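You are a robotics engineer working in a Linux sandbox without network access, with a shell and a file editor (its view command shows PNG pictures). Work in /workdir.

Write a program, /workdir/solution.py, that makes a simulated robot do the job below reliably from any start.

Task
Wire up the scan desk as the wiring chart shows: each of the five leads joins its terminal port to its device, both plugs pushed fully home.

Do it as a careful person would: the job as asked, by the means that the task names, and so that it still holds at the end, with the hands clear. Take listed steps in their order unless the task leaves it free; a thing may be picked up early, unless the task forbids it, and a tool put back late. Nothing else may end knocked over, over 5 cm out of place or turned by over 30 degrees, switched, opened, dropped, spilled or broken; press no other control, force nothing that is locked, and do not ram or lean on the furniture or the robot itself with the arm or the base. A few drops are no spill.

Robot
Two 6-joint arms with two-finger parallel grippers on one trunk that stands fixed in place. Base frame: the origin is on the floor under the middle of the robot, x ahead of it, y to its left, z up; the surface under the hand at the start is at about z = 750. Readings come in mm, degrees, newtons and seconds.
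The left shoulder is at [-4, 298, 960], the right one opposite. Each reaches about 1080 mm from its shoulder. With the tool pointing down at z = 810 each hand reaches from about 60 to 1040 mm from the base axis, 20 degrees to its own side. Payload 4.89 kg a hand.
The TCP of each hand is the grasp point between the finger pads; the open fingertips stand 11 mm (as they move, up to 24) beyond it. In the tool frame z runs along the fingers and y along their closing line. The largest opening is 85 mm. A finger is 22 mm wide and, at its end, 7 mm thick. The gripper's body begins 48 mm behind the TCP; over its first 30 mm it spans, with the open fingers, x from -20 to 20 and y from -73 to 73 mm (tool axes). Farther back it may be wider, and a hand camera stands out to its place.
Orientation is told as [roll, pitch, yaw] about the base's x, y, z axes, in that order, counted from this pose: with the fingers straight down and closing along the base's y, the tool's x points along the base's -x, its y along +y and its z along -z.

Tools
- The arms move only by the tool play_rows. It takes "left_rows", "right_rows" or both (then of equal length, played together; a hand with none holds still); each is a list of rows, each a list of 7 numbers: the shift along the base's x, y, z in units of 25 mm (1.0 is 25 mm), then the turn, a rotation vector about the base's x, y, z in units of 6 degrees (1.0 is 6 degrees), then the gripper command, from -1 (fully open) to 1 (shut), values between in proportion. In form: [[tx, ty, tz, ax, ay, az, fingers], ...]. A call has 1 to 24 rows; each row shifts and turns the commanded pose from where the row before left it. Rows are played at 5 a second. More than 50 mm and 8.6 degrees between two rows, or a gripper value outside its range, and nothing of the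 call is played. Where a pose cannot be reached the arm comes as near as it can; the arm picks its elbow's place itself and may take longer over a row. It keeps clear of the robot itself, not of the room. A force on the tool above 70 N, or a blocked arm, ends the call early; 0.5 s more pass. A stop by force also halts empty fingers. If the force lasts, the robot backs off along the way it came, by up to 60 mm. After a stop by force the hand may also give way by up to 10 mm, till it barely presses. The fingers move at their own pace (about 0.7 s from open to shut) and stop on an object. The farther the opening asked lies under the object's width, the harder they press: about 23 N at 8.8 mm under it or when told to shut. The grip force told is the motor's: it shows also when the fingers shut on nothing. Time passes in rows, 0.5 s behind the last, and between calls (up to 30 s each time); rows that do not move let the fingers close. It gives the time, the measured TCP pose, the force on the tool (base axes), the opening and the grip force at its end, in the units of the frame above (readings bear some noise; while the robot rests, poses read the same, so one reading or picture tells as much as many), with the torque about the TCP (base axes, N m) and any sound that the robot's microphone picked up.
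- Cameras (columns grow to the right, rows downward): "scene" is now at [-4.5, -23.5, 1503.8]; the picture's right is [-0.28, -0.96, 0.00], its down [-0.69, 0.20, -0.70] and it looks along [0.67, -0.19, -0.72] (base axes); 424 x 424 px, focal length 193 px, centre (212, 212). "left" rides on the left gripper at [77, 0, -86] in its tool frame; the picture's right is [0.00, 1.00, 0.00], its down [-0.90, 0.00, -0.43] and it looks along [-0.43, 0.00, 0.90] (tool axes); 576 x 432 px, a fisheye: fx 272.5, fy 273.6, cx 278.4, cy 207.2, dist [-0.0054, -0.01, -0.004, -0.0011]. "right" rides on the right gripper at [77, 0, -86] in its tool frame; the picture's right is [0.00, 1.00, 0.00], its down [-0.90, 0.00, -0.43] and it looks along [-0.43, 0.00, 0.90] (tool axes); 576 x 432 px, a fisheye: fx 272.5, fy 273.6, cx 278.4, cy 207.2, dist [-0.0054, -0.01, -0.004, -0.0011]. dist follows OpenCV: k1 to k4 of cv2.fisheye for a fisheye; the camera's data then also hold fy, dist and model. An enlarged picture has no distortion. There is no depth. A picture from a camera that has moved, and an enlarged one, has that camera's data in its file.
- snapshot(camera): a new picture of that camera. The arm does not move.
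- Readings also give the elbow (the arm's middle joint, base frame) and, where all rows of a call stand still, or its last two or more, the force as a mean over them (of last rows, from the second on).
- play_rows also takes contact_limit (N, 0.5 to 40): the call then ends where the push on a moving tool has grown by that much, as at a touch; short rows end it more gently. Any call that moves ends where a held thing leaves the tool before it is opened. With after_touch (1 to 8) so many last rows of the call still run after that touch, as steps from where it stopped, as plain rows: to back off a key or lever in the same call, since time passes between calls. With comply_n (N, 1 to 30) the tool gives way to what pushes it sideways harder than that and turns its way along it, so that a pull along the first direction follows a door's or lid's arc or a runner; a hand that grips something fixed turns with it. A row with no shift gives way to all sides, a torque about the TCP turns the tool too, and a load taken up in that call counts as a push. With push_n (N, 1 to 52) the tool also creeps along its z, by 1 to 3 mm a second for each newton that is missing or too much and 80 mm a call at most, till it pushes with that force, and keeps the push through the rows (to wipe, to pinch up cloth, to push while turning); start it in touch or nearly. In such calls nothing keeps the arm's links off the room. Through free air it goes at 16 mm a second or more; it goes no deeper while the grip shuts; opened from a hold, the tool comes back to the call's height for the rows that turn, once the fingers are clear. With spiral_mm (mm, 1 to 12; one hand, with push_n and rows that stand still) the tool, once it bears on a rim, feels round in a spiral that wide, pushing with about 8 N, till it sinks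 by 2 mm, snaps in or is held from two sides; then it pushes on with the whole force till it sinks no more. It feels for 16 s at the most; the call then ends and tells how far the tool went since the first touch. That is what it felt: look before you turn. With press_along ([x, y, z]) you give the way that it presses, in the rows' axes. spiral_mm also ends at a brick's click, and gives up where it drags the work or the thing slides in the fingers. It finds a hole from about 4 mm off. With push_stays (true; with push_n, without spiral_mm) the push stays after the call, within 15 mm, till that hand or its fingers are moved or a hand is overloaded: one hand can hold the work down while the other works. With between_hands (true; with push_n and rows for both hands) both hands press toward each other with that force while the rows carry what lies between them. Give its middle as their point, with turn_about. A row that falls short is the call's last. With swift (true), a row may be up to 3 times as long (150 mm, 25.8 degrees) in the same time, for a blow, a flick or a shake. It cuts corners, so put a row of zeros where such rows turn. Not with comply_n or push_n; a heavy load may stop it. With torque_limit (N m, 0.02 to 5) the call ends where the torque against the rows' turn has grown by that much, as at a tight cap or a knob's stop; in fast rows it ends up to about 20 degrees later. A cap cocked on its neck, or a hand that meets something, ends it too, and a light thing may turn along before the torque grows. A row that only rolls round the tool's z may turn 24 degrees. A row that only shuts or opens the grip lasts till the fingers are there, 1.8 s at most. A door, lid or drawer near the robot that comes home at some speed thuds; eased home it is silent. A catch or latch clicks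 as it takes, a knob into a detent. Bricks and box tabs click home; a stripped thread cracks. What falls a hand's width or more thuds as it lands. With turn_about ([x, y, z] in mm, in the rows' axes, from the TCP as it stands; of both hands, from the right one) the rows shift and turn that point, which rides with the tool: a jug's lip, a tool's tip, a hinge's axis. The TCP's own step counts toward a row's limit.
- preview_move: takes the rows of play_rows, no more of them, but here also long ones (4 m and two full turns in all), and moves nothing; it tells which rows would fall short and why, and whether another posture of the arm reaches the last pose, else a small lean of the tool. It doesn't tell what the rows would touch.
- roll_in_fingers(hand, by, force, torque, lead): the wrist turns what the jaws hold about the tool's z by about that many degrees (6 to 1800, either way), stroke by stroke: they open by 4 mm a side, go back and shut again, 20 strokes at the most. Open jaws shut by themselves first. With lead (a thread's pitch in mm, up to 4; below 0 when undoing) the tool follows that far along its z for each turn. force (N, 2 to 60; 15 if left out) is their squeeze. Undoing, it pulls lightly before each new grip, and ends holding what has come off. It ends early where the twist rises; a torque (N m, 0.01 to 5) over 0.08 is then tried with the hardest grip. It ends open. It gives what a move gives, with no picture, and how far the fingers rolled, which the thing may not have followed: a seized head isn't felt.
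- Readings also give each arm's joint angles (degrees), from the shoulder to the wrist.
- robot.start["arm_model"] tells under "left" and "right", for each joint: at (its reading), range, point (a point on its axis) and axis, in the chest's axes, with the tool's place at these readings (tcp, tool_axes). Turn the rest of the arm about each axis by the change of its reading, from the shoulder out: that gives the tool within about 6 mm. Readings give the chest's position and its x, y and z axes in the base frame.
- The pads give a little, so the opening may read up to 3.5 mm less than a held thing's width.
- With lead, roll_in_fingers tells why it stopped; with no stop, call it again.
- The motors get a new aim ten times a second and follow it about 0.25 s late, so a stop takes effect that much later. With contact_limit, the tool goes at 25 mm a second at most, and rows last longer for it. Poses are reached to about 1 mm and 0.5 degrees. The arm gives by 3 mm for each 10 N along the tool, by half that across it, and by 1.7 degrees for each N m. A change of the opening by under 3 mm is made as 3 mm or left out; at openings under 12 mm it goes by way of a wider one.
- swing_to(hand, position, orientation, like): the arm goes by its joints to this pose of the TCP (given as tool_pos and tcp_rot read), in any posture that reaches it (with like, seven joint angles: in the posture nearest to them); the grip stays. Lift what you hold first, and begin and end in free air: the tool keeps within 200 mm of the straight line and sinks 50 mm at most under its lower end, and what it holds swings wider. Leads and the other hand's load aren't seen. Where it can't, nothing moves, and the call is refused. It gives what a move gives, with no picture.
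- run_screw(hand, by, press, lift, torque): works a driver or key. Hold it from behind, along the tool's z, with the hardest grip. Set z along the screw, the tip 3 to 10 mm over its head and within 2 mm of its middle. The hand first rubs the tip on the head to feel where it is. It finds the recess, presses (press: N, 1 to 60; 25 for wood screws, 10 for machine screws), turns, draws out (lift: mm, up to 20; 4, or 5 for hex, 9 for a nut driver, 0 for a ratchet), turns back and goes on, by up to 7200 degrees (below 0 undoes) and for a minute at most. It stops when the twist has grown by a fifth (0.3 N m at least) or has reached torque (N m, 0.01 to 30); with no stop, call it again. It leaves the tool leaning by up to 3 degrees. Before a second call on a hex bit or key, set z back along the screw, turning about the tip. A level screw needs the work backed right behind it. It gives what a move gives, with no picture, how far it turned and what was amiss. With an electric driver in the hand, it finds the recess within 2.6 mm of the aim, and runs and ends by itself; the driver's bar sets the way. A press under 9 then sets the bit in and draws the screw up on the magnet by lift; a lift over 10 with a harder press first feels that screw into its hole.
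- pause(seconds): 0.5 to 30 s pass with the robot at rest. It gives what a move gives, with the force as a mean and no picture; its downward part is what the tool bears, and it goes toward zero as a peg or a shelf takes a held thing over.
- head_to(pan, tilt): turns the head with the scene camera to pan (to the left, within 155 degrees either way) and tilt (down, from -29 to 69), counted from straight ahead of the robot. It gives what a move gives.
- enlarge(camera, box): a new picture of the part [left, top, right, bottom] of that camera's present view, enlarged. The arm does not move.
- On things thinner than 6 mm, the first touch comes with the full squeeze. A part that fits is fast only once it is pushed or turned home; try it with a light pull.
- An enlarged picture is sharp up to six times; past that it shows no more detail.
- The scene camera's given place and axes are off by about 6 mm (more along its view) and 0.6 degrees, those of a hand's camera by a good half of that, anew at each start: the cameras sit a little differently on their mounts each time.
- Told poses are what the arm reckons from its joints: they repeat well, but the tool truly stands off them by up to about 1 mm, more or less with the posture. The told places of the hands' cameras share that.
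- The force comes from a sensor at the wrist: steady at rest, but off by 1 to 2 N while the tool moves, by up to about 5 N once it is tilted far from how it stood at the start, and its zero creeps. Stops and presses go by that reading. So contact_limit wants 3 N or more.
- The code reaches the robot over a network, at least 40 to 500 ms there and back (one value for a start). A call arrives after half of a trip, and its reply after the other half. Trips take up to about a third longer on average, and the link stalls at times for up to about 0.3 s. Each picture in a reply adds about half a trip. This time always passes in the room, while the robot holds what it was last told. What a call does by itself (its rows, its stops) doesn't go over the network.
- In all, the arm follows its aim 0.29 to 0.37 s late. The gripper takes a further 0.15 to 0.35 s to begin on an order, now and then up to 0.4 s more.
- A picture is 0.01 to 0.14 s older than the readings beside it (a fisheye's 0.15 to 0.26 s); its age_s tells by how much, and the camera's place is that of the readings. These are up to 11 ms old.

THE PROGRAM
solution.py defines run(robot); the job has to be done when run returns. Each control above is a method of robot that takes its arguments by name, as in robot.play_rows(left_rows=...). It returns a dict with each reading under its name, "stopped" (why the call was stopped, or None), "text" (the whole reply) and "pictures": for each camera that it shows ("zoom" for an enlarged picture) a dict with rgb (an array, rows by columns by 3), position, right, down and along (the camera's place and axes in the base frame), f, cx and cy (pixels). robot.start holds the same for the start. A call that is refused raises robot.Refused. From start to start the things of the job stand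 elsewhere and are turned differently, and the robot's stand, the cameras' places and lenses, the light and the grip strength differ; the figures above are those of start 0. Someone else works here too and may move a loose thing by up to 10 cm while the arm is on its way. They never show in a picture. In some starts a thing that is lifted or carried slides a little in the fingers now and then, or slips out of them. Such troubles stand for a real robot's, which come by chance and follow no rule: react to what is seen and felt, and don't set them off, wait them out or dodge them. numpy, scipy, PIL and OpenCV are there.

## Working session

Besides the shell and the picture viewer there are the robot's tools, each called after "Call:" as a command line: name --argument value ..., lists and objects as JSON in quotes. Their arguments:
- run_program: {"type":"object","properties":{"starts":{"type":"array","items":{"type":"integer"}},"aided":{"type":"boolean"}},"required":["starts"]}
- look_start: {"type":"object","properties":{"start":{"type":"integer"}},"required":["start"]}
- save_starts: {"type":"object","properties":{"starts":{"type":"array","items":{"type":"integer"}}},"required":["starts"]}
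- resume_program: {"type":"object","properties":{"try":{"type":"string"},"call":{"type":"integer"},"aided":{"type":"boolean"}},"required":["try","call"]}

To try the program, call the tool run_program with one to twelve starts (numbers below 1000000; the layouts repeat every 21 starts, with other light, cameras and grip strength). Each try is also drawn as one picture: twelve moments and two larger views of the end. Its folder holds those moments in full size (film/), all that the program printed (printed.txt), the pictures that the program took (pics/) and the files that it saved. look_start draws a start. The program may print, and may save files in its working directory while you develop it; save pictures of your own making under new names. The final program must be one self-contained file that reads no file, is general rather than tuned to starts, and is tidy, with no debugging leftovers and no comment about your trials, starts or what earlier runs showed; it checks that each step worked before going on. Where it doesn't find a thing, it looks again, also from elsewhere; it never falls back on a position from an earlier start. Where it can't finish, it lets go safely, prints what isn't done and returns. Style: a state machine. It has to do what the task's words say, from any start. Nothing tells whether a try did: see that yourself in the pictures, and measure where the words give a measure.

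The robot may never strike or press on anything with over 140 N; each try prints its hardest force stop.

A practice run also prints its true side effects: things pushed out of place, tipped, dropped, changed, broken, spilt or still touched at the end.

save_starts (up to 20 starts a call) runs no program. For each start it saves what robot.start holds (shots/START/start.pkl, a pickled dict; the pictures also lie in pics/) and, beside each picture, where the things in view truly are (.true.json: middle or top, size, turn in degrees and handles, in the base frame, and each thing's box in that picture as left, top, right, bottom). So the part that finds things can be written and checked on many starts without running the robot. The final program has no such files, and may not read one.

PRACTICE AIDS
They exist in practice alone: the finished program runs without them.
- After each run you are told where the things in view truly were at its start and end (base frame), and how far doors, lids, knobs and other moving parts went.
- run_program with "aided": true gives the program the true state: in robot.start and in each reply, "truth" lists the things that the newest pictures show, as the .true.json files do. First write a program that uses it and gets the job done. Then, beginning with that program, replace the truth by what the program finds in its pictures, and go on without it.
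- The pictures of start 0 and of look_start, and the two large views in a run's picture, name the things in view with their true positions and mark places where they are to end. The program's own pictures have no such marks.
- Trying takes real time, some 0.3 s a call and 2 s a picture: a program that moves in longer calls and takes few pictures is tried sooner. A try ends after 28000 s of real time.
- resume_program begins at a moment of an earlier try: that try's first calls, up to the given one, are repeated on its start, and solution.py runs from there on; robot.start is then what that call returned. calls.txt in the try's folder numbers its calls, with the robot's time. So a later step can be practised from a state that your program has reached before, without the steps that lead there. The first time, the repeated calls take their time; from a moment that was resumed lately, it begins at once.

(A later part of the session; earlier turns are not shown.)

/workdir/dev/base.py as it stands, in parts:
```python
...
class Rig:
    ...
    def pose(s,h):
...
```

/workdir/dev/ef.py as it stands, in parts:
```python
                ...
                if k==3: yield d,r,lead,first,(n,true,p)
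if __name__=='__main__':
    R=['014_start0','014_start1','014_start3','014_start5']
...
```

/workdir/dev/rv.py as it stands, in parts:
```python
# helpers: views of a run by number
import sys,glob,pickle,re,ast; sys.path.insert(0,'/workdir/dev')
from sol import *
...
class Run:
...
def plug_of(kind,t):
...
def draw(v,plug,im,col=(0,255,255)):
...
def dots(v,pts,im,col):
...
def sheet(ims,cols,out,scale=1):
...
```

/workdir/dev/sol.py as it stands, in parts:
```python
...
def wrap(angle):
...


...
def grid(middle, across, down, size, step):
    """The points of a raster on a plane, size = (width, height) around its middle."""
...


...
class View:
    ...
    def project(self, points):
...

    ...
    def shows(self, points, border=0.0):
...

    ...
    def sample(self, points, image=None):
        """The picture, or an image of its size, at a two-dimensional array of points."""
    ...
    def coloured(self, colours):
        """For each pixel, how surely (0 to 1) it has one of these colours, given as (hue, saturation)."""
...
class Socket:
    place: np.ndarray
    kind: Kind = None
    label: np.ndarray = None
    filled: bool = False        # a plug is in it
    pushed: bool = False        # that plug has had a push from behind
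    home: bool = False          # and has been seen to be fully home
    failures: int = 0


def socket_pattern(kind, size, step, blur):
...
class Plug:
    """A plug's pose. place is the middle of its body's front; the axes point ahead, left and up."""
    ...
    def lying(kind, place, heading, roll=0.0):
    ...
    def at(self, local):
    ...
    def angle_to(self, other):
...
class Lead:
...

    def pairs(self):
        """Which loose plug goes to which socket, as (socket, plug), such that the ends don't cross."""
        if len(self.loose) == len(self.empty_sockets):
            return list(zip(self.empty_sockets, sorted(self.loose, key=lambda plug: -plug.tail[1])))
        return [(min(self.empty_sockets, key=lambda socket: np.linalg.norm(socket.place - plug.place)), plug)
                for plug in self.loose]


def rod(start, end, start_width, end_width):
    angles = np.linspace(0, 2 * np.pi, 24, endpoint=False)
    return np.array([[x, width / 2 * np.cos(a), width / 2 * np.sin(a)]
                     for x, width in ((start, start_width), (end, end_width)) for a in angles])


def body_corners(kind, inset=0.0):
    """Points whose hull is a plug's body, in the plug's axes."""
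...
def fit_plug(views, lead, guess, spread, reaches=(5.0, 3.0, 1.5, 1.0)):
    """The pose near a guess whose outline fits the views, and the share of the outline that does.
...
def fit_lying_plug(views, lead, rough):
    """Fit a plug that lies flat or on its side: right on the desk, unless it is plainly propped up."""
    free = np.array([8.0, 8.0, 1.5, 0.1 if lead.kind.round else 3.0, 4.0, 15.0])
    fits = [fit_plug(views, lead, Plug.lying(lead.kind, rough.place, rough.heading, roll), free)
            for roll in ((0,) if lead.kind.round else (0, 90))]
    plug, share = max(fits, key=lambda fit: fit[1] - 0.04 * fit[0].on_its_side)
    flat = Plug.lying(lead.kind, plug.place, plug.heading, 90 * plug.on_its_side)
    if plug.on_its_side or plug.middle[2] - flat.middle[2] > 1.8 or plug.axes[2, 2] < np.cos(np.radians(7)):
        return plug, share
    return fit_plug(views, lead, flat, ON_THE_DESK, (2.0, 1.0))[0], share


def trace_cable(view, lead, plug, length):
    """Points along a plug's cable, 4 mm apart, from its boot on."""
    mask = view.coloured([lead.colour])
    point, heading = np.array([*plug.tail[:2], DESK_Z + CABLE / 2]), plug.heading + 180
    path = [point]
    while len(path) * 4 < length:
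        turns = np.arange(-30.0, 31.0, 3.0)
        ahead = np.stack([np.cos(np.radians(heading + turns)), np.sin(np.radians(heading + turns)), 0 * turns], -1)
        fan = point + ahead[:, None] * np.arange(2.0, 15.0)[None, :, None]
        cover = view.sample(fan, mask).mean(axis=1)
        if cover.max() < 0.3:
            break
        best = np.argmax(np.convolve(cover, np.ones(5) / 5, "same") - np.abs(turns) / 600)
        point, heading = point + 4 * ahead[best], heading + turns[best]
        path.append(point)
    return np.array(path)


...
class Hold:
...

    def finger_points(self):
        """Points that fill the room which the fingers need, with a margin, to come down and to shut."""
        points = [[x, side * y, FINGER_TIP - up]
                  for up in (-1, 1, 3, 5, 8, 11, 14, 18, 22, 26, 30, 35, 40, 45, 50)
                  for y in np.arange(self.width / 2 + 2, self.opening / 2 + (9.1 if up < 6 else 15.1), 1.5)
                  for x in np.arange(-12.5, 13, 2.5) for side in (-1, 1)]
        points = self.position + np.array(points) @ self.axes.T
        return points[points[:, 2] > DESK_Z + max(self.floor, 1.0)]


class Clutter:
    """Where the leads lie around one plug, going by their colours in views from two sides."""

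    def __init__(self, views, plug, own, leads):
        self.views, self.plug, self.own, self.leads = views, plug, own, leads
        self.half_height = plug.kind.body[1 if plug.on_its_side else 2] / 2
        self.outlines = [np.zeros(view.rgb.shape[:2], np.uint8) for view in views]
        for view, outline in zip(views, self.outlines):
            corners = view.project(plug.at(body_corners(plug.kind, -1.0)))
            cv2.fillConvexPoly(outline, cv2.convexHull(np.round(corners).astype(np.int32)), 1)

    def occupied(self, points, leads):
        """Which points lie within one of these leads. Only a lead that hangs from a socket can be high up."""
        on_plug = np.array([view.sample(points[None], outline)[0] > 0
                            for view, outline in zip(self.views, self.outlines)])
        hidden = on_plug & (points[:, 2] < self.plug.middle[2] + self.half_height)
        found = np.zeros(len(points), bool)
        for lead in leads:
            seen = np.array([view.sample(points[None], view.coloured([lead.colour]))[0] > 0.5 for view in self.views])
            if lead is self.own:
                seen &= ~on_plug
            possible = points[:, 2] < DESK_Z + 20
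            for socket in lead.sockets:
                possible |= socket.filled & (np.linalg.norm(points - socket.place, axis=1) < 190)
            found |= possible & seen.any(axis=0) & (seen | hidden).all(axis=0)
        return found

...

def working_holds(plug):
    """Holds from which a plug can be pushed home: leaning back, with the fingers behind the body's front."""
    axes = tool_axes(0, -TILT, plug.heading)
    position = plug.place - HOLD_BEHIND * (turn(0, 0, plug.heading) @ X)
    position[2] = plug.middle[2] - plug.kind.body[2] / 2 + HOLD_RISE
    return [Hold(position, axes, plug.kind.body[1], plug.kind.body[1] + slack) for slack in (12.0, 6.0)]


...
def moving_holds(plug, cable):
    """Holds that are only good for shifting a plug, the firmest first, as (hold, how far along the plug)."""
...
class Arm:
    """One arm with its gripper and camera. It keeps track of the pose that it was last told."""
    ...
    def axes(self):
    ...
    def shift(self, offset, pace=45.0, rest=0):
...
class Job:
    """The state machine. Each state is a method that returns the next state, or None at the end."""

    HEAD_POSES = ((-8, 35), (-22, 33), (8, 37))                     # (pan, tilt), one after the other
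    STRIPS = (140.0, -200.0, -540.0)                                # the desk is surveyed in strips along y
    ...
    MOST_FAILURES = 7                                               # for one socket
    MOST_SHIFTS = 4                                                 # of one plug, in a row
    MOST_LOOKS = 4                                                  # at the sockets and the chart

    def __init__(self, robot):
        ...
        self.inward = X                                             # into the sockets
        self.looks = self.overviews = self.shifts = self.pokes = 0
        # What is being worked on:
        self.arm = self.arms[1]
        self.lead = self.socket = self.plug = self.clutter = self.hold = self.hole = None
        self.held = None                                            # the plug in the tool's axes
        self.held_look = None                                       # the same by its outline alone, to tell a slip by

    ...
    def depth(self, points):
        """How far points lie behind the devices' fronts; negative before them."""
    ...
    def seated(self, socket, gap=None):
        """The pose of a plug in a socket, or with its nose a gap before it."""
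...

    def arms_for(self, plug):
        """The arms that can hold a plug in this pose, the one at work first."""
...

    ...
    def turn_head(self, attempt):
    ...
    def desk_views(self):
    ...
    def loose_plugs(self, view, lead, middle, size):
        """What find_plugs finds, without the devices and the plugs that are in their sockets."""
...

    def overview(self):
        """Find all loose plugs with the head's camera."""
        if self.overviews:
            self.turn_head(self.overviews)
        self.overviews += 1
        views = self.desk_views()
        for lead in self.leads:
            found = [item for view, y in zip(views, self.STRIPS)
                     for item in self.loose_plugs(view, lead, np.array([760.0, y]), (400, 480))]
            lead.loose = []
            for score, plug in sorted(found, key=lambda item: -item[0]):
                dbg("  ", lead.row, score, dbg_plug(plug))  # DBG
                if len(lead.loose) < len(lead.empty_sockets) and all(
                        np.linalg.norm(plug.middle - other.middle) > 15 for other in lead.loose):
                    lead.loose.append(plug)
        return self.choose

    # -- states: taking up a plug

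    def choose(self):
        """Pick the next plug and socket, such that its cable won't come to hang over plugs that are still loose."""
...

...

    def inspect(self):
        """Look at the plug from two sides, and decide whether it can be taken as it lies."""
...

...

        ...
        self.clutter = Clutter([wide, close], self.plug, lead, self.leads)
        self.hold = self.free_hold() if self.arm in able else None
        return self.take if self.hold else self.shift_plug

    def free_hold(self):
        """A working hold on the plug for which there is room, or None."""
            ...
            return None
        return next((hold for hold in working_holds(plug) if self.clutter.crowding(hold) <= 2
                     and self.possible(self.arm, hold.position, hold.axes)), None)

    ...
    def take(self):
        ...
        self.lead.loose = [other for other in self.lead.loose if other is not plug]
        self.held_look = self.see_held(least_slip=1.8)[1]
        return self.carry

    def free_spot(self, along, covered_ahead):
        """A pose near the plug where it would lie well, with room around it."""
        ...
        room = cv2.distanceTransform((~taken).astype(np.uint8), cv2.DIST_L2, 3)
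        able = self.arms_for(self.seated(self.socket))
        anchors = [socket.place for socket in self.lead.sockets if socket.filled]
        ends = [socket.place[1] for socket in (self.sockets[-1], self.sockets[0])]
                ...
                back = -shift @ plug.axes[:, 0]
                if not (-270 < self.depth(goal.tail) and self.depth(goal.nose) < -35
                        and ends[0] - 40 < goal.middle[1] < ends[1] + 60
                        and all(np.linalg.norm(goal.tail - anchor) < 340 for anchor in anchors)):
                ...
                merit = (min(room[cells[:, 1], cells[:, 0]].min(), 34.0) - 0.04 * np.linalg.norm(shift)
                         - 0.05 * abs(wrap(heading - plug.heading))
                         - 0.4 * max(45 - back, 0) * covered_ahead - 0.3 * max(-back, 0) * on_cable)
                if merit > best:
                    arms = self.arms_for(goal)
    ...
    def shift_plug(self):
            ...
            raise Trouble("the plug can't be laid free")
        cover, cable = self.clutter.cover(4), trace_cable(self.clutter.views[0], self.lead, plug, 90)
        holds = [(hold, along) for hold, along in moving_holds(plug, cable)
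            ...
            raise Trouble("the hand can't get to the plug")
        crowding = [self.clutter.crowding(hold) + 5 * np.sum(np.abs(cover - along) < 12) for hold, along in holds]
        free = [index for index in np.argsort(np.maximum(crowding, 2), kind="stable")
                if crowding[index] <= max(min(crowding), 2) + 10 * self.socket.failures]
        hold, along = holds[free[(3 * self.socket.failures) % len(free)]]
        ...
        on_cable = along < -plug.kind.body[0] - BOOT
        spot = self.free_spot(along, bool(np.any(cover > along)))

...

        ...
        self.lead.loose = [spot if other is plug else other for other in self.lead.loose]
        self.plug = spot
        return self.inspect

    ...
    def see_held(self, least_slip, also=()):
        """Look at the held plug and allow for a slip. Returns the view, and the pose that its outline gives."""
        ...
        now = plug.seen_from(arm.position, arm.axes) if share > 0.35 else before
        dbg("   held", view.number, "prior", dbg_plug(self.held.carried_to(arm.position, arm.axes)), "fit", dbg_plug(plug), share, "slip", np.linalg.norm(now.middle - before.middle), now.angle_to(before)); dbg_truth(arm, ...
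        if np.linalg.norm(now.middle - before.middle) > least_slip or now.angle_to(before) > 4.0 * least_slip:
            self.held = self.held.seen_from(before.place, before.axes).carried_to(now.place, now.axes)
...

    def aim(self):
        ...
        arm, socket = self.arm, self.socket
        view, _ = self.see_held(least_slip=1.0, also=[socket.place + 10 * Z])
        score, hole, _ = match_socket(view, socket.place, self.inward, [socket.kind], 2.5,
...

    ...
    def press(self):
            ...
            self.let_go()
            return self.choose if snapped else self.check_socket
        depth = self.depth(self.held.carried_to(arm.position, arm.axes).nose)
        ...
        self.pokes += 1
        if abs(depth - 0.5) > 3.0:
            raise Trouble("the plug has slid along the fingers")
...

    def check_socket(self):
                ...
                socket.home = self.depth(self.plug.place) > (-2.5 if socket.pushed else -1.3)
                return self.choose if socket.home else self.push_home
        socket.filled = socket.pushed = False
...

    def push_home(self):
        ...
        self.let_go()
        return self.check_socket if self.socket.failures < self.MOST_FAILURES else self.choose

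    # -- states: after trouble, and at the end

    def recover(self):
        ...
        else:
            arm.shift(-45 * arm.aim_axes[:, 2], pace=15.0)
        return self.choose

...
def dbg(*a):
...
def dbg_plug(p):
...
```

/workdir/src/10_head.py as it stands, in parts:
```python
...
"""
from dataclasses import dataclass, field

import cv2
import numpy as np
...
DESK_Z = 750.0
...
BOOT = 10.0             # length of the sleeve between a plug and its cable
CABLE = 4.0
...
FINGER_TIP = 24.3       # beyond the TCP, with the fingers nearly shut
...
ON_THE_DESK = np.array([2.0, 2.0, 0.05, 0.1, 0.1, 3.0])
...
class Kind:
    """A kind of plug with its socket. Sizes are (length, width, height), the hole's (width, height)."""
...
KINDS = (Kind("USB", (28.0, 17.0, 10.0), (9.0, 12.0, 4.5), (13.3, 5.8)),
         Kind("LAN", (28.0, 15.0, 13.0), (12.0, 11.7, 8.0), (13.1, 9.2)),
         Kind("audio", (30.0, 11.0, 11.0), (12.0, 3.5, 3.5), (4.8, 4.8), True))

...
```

View /tmp/o.png

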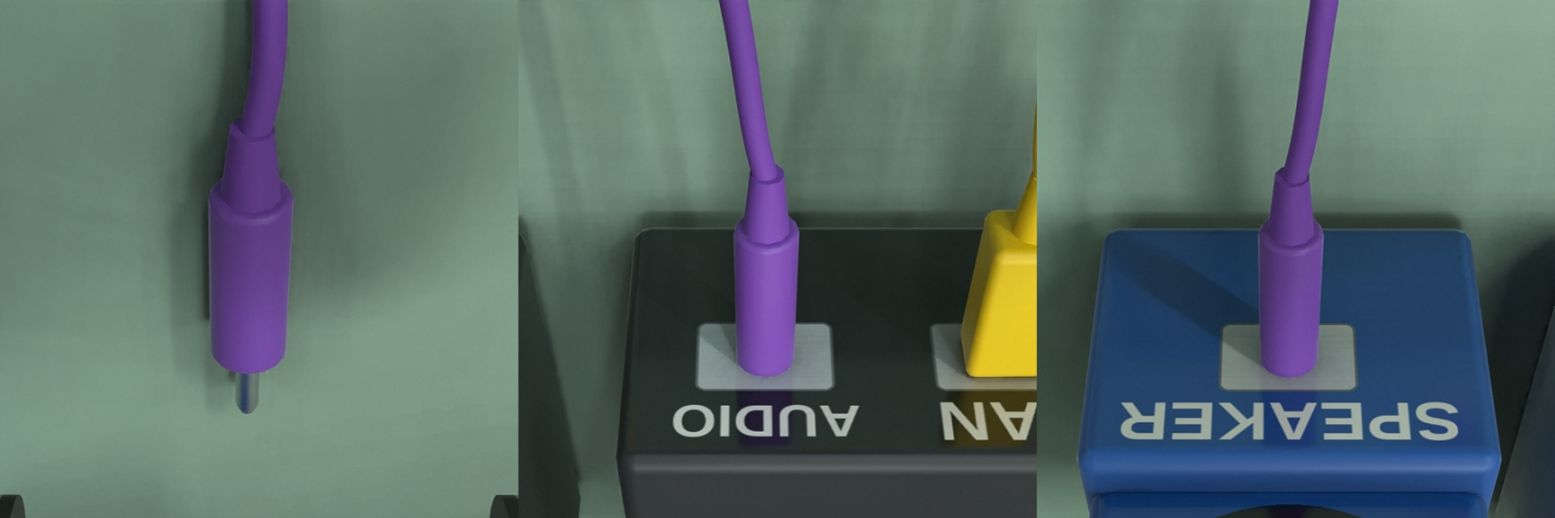

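```bash
cd /workdir && python - <<'E'
def sub(f,a,b):
    s=open(f).read(); assert s.count(a)==1,(f,a[:50],s.count(a)); open(f,'w').write(s.replace(a,b))
def cut(f,a,b,new):
    s=open(f).read(); i=s.index(a); j=s.index(b,i); open(f,'w').write(s[:i]+new+s[j:])
sub('src/10_head.py','Kind("audio", (30.0,','Kind("audio", (28.0,')
sub('src/10_head.py','from dataclasses import dataclass, field\n','from dataclasses import dataclass, field\nfrom functools import lru_cache\n')
f='src/40_plugs.py'
cut(f,'    fits = [fit_plug(views, lead, Plug.lying','def trace_cable','''    fits = []
    for roll in (0,) if lead.kind.round else (0, 90):
        plug, share = fit_plug(views, lead, Plug.lying(lead.kind, rough.place, rough.heading, roll), free)
        flat, merit = Plug.lying(lead.kind, plug.place, plug.heading, roll), share
        if plug.middle[2] - flat.middle[2] < 1.8 and plug.angle_to(flat) < 7:
            plug, merit = fit_plug(views, lead, flat, ON_THE_DESK, (2.0, 1.0))
        fits.append((merit - 0.05 * plug.on_its_side, plug, share))
    return max(fits, key=lambda fit: fit[0])[1:]


''')
cut(f,'    def finger_points','class Clutter','''    def room(self):
        """Points that fill the room of the fingers as they come down and shut, and the room between them."""
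        local = np.array([[x, side * y, FINGER_TIP - up]
                          for up in (-1, 1, 3, 5, 8, 11, 14, 18, 22, 26, 30, 35, 40, 45, 50)
                          for y in np.arange((self.width / 2 + 2) % 1.5, self.opening / 2 + (9 if up < 6 else 15), 1.5)
                          for x in np.arange(-12.5, 13, 2.5) for side in (-1, 1)])
        points = self.position + local @ self.axes.T
        matter = points[:, 2] > DESK_Z + max(self.floor, 1.0)
        between = np.abs(local[:, 1]) < self.width / 2 + 1.9
        return points[matter & ~between], points[matter & between]


''')
cut(f,'    def occupied(self','def working_holds','''    def occupied(self, points, own_from=0.0):
        """Which points lie within a lead; for the plug's own lead, only those from some height over the desk on.

        Only a lead that hangs from a socket can be high up.
        """
        on_plug = np.array([view.sample(points[None], outline)[0] > 0
                            for view, outline in zip(self.views, self.outlines)])
        found = np.zeros(len(points), bool)
        for lead in self.leads:
            seen = np.array([view.sample(points[None], view.coloured([lead.colour]))[0] > 0.5 for view in self.views])
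            hidden = on_plug & (points[:, 2] < self.plug.middle[2] + self.half_height)
            possible = points[:, 2] < DESK_Z + 20
            for socket in lead.sockets:
                possible |= socket.filled & (np.linalg.norm(points - socket.place, axis=1) < 190)
            if lead is self.own:
                seen, hidden = seen & ~on_plug, on_plug if len(lead.empty_sockets) == 1 else hidden
                possible &= points[:, 2] > DESK_Z + own_from
            found |= possible & seen.any(axis=0) & (seen | hidden).all(axis=0)
        return found

    def crowding(self, hold):
        fingers, between = hold.room()
        return int(self.occupied(fingers).sum() + self.occupied(between, own_from=21.0).sum())

    def cover(self, height):
        """Where along the plug, from the front of its body, a cable passes over it within some height."""
        kind = self.plug.kind
        along = np.arange(-kind.body[0] - BOOT, kind.tip[0], 1.0)
        tops = np.where((along < 0) & (along > -kind.body[0]), self.half_height, 2.5)
        return along[np.any([self.occupied(self.plug.at(along[:, None] * X) + (tops + rise)[:, None] * Z, 21.0)
                             for rise in np.arange(0.0, height + 1, 2.0)], axis=0)]


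''')
sub(f,'''            corners = view.project(plug.at(body_corners(plug.kind, -1.0)))
            cv2.fillConvexPoly(outline, cv2.convexHull(np.round(corners).astype(np.int32)), 1)
''','''            for part in (body_corners(plug.kind, -1.0), rod(-plug.kind.body[0], -plug.kind.body[0] - BOOT, 10, 8)):
                cv2.fillConvexPoly(outline, cv2.convexHull(np.round(view.project(plug.at(part))).astype(np.int32)), 1)
''')
sub(f,'''    def pairs(self):''','''    def lane(self, socket, place):
        """How surely (0 to 1) this lead's cable, hanging from a socket, is in the way of a plug at a place."""
        middle = socket.place[1] + (-10 if socket is self.sockets[0] else 10)
        return float(np.clip((45 - abs(place[1] - middle)) / 15, 0, 1))

    def pairs(self):''')
sub(f,'''def rod(start''','''def best_first(harm, effort):
    """The task to begin with, in the order with the least harm. harm[i, j] is done if i comes before j."""
    @lru_cache(maxsize=None)
    def least(rest):
        return min((harm[first, list(rest)].sum() + least(rest - {first}) for first in rest), default=0.0)

    tasks = frozenset(range(len(harm)))
    return min(tasks, key=lambda first: 1.2 * harm[first].sum() + least(tasks - {first}) + effort[first])


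def rod(start''')
sub('src/30_sockets.py','    failures: int = 0\n','    failures: int = 0\n    clearings: int = 0          # how often its plug was moved out of another cable\'s way\n')

f='src/60_job.py'
sub(f,'''    MOST_SHIFTS = 4 ''','''    MOST_CLEARINGS = 2                                              # for one socket
    MOST_SHIFTS = 4 ''')
sub(f,'''        self.held = None                                            # the plug''','''        self.in_the_way_of = None                                   # a socket whose cable would bury the plug
        self.held = None                                            # the plug''')
sub(f,'self.looks = self.overviews = self.shifts','self.looks = self.shifts')
sub(f,'self.clutter = self.hold = self.hole = None','self.clutter = self.hold = None')
cut(f,'    def overview(self):','        return self.choose\n','''    def overview(self):
        """Find the loose plugs with the head's camera. After trouble it looks from another pose."""
        leads = [lead for lead in self.leads if lead.empty_sockets]
        if leads:
            self.turn_head(self.looks - 1 + sum(socket.failures for socket in self.sockets))
            views = self.desk_views()
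        for lead in leads:
            found = [item for view, y in zip(views, self.STRIPS)
                     for item in self.loose_plugs(view, lead, np.array([760.0, y]), (400, 480))]
            found += [(0.7, plug) for plug in lead.loose]
            lead.loose = []
            for score, plug in sorted(found, key=lambda item: -item[0]):
                if len(lead.loose) < len(lead.empty_sockets) and all(
                        np.linalg.norm(plug.middle - other.middle) > 15 for other in lead.loose):
                    dbg("  ", lead.row, score, dbg_plug(plug))  # DBG
                    lead.loose.append(plug)
''')
sub(f,'''    def arms_for(self, plug):''','''    def lead_of(self, socket):
        return next(lead for lead in self.leads if socket in lead.sockets)

    def arms_for(self, plug):''')

f='src/70_work.py'
cut(f,'    def choose(self):','    def inspect(self):','''    def harm(self, task, later):
        """How bad it is to do a task before another: its cable may bury the other plug, or twist the lead."""
        (lead, socket, _), (other_lead, other_socket, other_plug) = task, later
        if task is later:
            return 0.0
        neighbours = sum(np.linalg.norm(socket.place - each.place) < 60 for each in self.sockets)
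        twists = lead is other_lead and (socket.place - other_plug.middle)[1] * (socket.place - other_socket.place)[1] < 0
        return neighbours * lead.lane(socket, other_plug.middle) + 0.8 * twists

    def choose(self):
        """Pick the next plug and socket. When every socket has its plug, pick the next one to check."""
        undone = [socket for socket in self.sockets if not socket.home and socket.failures < self.MOST_FAILURES]
        waiting = [socket for socket in undone if not socket.filled]
        if not undone:
            return self.finish
        if not waiting:
            self.socket = min(undone, key=lambda socket: np.linalg.norm(socket.place - self.arm.position))
            self.lead = self.lead_of(self.socket)
            return self.check_socket
        tasks = [(lead, socket, plug) for lead in self.leads for socket, plug in lead.pairs() if socket in waiting]
        if not tasks:
            for socket in waiting:
                socket.failures += 1
            return self.overview

        task = tasks[best_first(np.array([[self.harm(task, later) for later in tasks] for task in tasks]),
                                [0.3 * socket.failures + np.linalg.norm(socket.place - plug.place) / 1000
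                                 for _, socket, plug in tasks])]
        buried = [other for other in tasks if other is not task and other[1].clearings < self.MOST_CLEARINGS
                  and task[0].lane(task[1], other[2].middle) > 0.6]
        self.in_the_way_of = task[1] if buried else None
        self.lead, self.socket, self.plug = buried[0] if buried else task
        self.socket.clearings += bool(buried)
        dbg("   choice", self.sockets.index(task[1]), [self.sockets.index(o[1]) for o in buried])  # DBG
        self.shifts = 0
        for socket in self.sockets:
            socket.home = False     # work on one lead may tug at any other
        return self.inspect

''')
sub(f,'self.hold = self.free_hold() if self.arm in able else None','self.hold = self.free_hold() if self.arm in able and not self.in_the_way_of else None')
sub(f,'''        return next((hold for hold in working_holds(plug) if self.clutter.crowding(hold) <= 2''','''        return next((hold for hold in working_holds(plug) if self.clutter.crowding(hold) <= 3''')
cut(f,'    def free_spot(self','        able = self.arms_for(self.seated(self.socket))\n        anchors','''    def free_spot(self, cable, along, covered_ahead):
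        """A pose near the plug where it would lie well, with room around it and out of the sockets' lanes."""
        plug, wide = self.plug, self.clutter.views[0]
        points = grid(np.array([*plug.middle[:2], DESK_Z + CABLE / 2]), X, Y, (400, 400), 1.0)
        own = (wide.sample(points, wide.coloured([self.lead.colour])) > 0.5).astype(np.uint8)
        for path, thickness in ((cable, 12), (np.array([plug.place, plug.tail]), 32)):
            cv2.polylines(own, [(path - points[0, 0])[:, :2].astype(np.int32)], False, 0, thickness)
        taken = (own > 0) | (wide.sample(points, wide.coloured(self.lead.other_colours)) > 0.5) | ~wide.shows(points)
        room = cv2.distanceTransform((~taken).astype(np.uint8), cv2.DIST_L2, 3)
        lanes = [(self.lead_of(socket), socket, 30 if socket is self.in_the_way_of else 10) for socket in self.sockets
                 if socket.filled or (self.in_the_way_of and socket is not self.socket)]
''')
sub(f,'''                if not (-270 < self.depth(goal.tail) and self.depth(goal.nose) < -35
''','''                if not (-270 < self.depth(goal.tail) and self.depth(goal.nose) < -35 and np.linalg.norm(shift) > 20
''')
sub(f,'''                         - 0.05 * abs(wrap(heading - plug.heading))
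''','''                         - 0.05 * abs(wrap(heading - plug.heading))
                         - sum(weight * lead.lane(socket, goal.middle) for lead, socket, weight in lanes)
''')
sub(f,'self.lead, plug, 90)','self.lead, plug, 150)')
sub(f,'''        crowding = [self.clutter.crowding(hold) + 5 * np.sum(np.abs(cover - along) < 12) for hold, along in holds]
''','''        crowding = [self.clutter.crowding(hold) for hold, _ in holds]
''')
sub(f,'max(min(crowding), 2) + 10 * self.socket.failures]','max(min(crowding), 2) + min(3 * self.socket.failures, 9)]')
sub(f,'spot = self.free_spot(along,','spot = self.free_spot(cable, along,')
sub(f,'''        self.plug = spot
        return self.inspect''','''        self.plug = spot
        return self.overview if self.in_the_way_of else self.inspect''')
sub(f,'self.see_held(least_slip=1.8)','self.see_held(least_slip=2.0)')
sub(f,'least_slip=1.0, also','least_slip=0.8, also')
sub(f,'if np.linalg.norm(now.middle - before.middle) > least_slip or now.angle_to(before) > 4.0 * least_slip:','if max(np.linalg.norm(now.nose - before.nose), np.linalg.norm(now.middle - before.middle)) > least_slip:')
sub(f,'"slip", np.linalg.norm(now.middle - before.middle)','"slip", np.linalg.norm(now.nose - before.nose)')
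sub(f,'return self.choose if snapped else self.check_socket','return self.overview if snapped else self.check_socket')
sub(f,'abs(depth - 0.5) > 3.0','abs(depth - 1.0) > 3.2')
sub(f,'return self.choose if socket.home else self.push_home','return self.overview if socket.home else self.push_home')
sub(f,'else self.choose\n\n    # -- states: after','else self.overview\n\n    # -- states: after')
sub(f,'''            arm.shift(-45 * arm.aim_axes[:, 2], pace=15.0)
        return self.choose''','''            arm.shift(-45 * arm.aim_axes[:, 2], pace=15.0)
        return self.overview''')
E
python dev/build.py lib
cat > dev/cl.py <<'E'
# replay inspect decisions offline: cl.py run [wide view numbers]
import sys; sys.path.insert(0,'/workdir/dev')
from rv import *
import sol
ROW={0:1,1:0,2:0,3:1,4:2,5:3,6:4,7:2,8:3,9:4}
def cases(name):
    r=Run(name); l=[x for x in r.log if x.startswith('mounts')][-1]
    xyz=[np.array(m.split(),float) for m in re.findall(r'\[(.*?)\]',l)[-3:]]
    job=Job.__new__(Job); job.sockets=[Socket(p,KINDS[max(ROW[i]-2,0)]) for i,p in enumerate(np.array(xyz).T)]; job.inward=X
    job.leads=[r.lead(i) for i in range(5)]
    for i,s in enumerate(job.sockets): job.leads[ROW[i]].sockets.append(s)
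    arms=[]
    for side in ('left','right'):
        a=Arm.__new__(Arm); a.side=side; a.base=np.array([60.0, 420.0 if side == "left" else -420.0, 960.0]); arms.append(a)
    job.arms=arms; job.in_the_way_of=None
    for i,l in enumerate(r.log):
        a=l.split()
        if l.startswith('    .'): job.arm=arms[a[2]=='r']
        if l.startswith('== '): sock=int(a[2]) if a[2]!='None' else None
        if l.startswith('   pressed') and a[-2]=='True': job.sockets[sock].filled=True
        if l.startswith('   seated') and float(a[-1])<0.45: job.sockets[sock].filled=False
        if l.startswith('   wide'): w=int(a[1])
        if l.startswith('   fit'):
            job.socket=job.sockets[sock]; job.lead=job.leads[ROW[sock]]; job.plug=plug_of(job.lead.kind,l[l.index('('):])
            nxt=next(x for x in r.log[i:] if x.startswith('== ')).split()[1]
            yield r,job,w,int(a[1]),nxt
if __name__=='__main__':
    sol.dbg=lambda *a:None
    want=[int(x) for x in sys.argv[2:]]; ims=[]
    for r,job,w,c,nxt in cases(sys.argv[1]):
        if want and w not in want: continue
        vs=[r.view(w),r.view(c)]; old=job.plug
        job.plug,share=fit_lying_plug(vs,job.lead,old)
        job.clutter=cl=Clutter(vs,job.plug,job.lead,job.leads)
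        free=job.free_hold() is not None
        if want or free!=(nxt=='take') or job.plug.on_its_side!=old.on_its_side: print(sys.argv[1],w,nxt,'free',free,dbg_plug(job.plug),'%.2f'%share,[cl.crowding(h) for h in working_holds(job.plug)],cl.cover(36)[[0,-1]] if len(cl.cover(36)) else '')
        if want:
            cable=trace_cable(vs[0],job.lead,job.plug,150)
            holds=[(h,a) for h,a in moving_holds(job.plug,cable) if job.possible(job.arm,h.position+Z,h.axes)]
            cr=[cl.crowding(h) for h,a in holds]; k=np.argsort(np.maximum(cr,2),kind='stable')[0]; print('  ',cr,holds[k][1])
            spot=job.free_spot(cable,holds[k][1],bool(np.any(cl.cover(4)>holds[k][1])))
            im=vs[0].rgb.copy(); draw(vs[0],spot,im); dots(vs[0],cable,im,(255,255,255)); dots(vs[0],holds[k][0].room()[0][:200],im,(0,255,255)); ims.append(im)
    if ims: sheet(ims,len(ims),'/tmp/o_%s.png'%sys.argv[1],0.9)
E
(for s in 0 1 2 3 4 5; do python dev/cl.py 015_start$s; done > /tmp/c1.txt 2>&1 &
for s in 6 7 8 9 10 11; do python dev/cl.py 015_start$s; done > /tmp/c2.txt 2>&1; wait); cat /tmp/c1.txt /tmp/c2.txt
```

```text
015_start4 34 shift_plug free True (770.6 -358.8 756.5 | 0.0 0.0 7.6) 0.90 [4, 3] 
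015_start5 80 take free False (812.8 -301.8 755.0 | -0.0 0.0 2.2) 0.90 [7, 7] 
015_start11 43 shift_plug free True (821.3 -413.0 756.5 | -0.0 0.0 5.6) 0.90 [0, 0] 
015_start11 77 shift_plug free True (795.6 -372.6 756.5 | 0.0 0.0 37.7) 0.90 [0, 0] 
015_start11 80 shift_plug free True (795.6 -372.5 756.5 | -0.0 0.0 37.6) 0.90 [0, 0] 
015_start11 83 shift_plug free True (797.9 -358.4 756.5 | 0.0 0.0 40.4) 0.90 [0, 0] 
015_start11 86 shift_plug free True (798.0 -358.4 756.5 | 0.0 0.0 40.4) 0.90 [0, 0] 
```

```bash
cd /workdir && (python dev/cl.py 015_start2 43 52 110 > /tmp/c1.txt 2>&1 & python dev/cl.py 015_start9 72 75 78 > /tmp/c2.txt 2>&1; python dev/cl.py 015_start11 66 74 109 >> /tmp/c2.txt 2>&1; wait); cat /tmp/c1.txt /tmp/c2.txt | cut -c1-330; python -c "
import cv2,numpy as np
cv2.imwrite('/tmp/o.png',np.vstack([cv2.imread('/tmp/o_015_start%d.png'%s) for s in (2,9,11)]))"
```

```text
015_start2 43 shift_plug free False (849.3 -270.7 754.0 | 0.2 10.1 37.9) 0.82 [271, 259] [-24.  -6.]
   [215, 229, 198, 241, 177, 225, 170, 201, 158, 184, 142, 168, 109, 213, 228, 203, 229, 187, 228, 170, 212, 152, 191, 136, 176, 117, 72, 82, 94, 134, 161, 174, 207, 256, 259, 221, 183, 141, 121, 91, 56, 29, 22, 18, 15, 10, 7, 4, 0, 0, 0, 0, 0, 0, 0, 0, 0, 0, 0, 0] -130.0
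015_start2 52 shift_plug free False (844.3 -274.1 755.0 | -0.0 0.0 4.4) 0.87 [244, 244] [-21.  -6.]
   [178, 195, 170, 196, 148, 186, 133, 188, 118, 175, 99, 174, 79, 185, 206, 178, 207, 166, 202, 145, 191, 125, 180, 101, 176, 81, 126, 111, 92, 79, 71, 70, 84, 96, 108, 106, 117, 127, 120, 89, 59, 42, 32, 15, 5, 1, 0, 0, 0, 0, 0, 0, 0, 0, 0, 0, 0, 0, 0, 0] -118.0
015_start2 110 shift_plug free False (860.2 -272.6 755.0 | 0.0 0.0 24.8) 0.83 [227, 227] [-6.  1.]
   [180, 187, 158, 206, 141, 219, 230, 228, 214, 174, 194, 163, 216, 151, 233, 237, 232, 217, 113, 88, 60, 35, 26, 23, 27, 41, 41, 62, 69, 93, 99, 92, 79, 63, 53, 31, 17, 3, 0, 0, 0, 0, 0, 0, 0, 0, 0] -122.0
015_start9 72 shift_plug free False (848.7 -305.0 755.0 | 0.0 0.0 23.0) 0.87 [191, 185] 
   [206, 207, 195, 200, 180, 193, 158, 185, 140, 169, 118, 145, 98, 102, 88, 95, 74, 97, 67, 99, 55, 95, 50, 85, 65, 64, 57, 58, 57, 55, 55, 58, 63, 70, 76, 76, 82, 84, 83, 72, 66, 62, 43, 34, 24, 7, 0, 0, 0, 0, 0, 0, 0, 0, 0, 0, 0, 0] -130.0
015_start9 75 shift_plug free False (852.3 -298.7 755.0 | -0.0 0.0 10.0) 0.93 [271, 255] [-38. -28.]
   [268, 283, 248, 294, 214, 295, 189, 295, 165, 274, 144, 247, 142, 155, 130, 165, 117, 172, 105, 176, 90, 168, 79, 159, 122, 104, 87, 71, 69, 70, 74, 78, 81] -58.0
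015_start9 78 shift_plug free False (816.6 -373.4 755.0 | -0.0 -0.0 -5.9) 0.90 [91, 25] 
   [61, 50, 70, 35, 81, 19, 93, 12, 107, 7, 112, 8, 111, 44, 31, 57, 20, 65, 10, 75, 3, 81, 0, 93, 0, 97, 0, 0, 0, 0, 1, 2, 3, 4, 6, 9, 9, 11, 11, 16, 22, 24, 23, 20, 18, 15, 9, 4, 0, 0, 0, 0, 0, 0, 0, 0] -29.0
015_start11 66 shift_plug free False (826.1 -590.7 755.5 | -0.0 0.0 34.8) 0.88 [55, 55] 
   [61, 60, 66, 58, 67, 58, 66, 56, 68, 58, 64, 60, 62, 55, 55, 57, 56, 56, 58, 56, 57, 54, 62, 54, 62, 55, 27, 24, 25, 25, 27, 37, 40, 46, 50, 59, 62, 63, 58, 59, 54, 52, 46, 43, 41, 32, 28, 26, 18, 16, 10, 7, 0, 0, 0, 0] -146.0
015_start11 74 shift_plug free False (823.5 -406.7 756.5 | 0.0 0.0 50.5) 0.88 [119, 88] [ 5. 11.]
   [155, 121, 201, 97, 221, 78, 236, 63, 239, 40, 236, 27, 238, 122, 107, 134, 91, 147, 73, 152, 59, 158, 45, 160, 31, 158, 5, 16, 34, 63, 90, 112, 124, 124, 120, 109, 113, 107, 110, 110, 117, 129, 130, 129, 133, 106, 92, 79, 56, 39, 27, 2, 0, 0, 0, 0, 0, 0, 0, 0] -142.0
015_start11 109 shift_plug free False (829.2 -376.0 755.5 | -0.0 0.0 35.6) 0.87 [114, 98] [-2. 11.]
   [168, 140, 198, 115, 230, 87, 249, 73, 260, 67, 272, 61, 276, 137, 108, 159, 87, 182, 73, 209, 61, 239, 55, 246, 58, 246, 28, 23, 18, 10, 4, 0, 0, 0, 1, 8, 18, 28, 35, 44, 57, 70, 73, 74, 66, 60, 45, 37, 24, 18, 1, 0, 0, 0, 0, 0, 0] -62.0
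```

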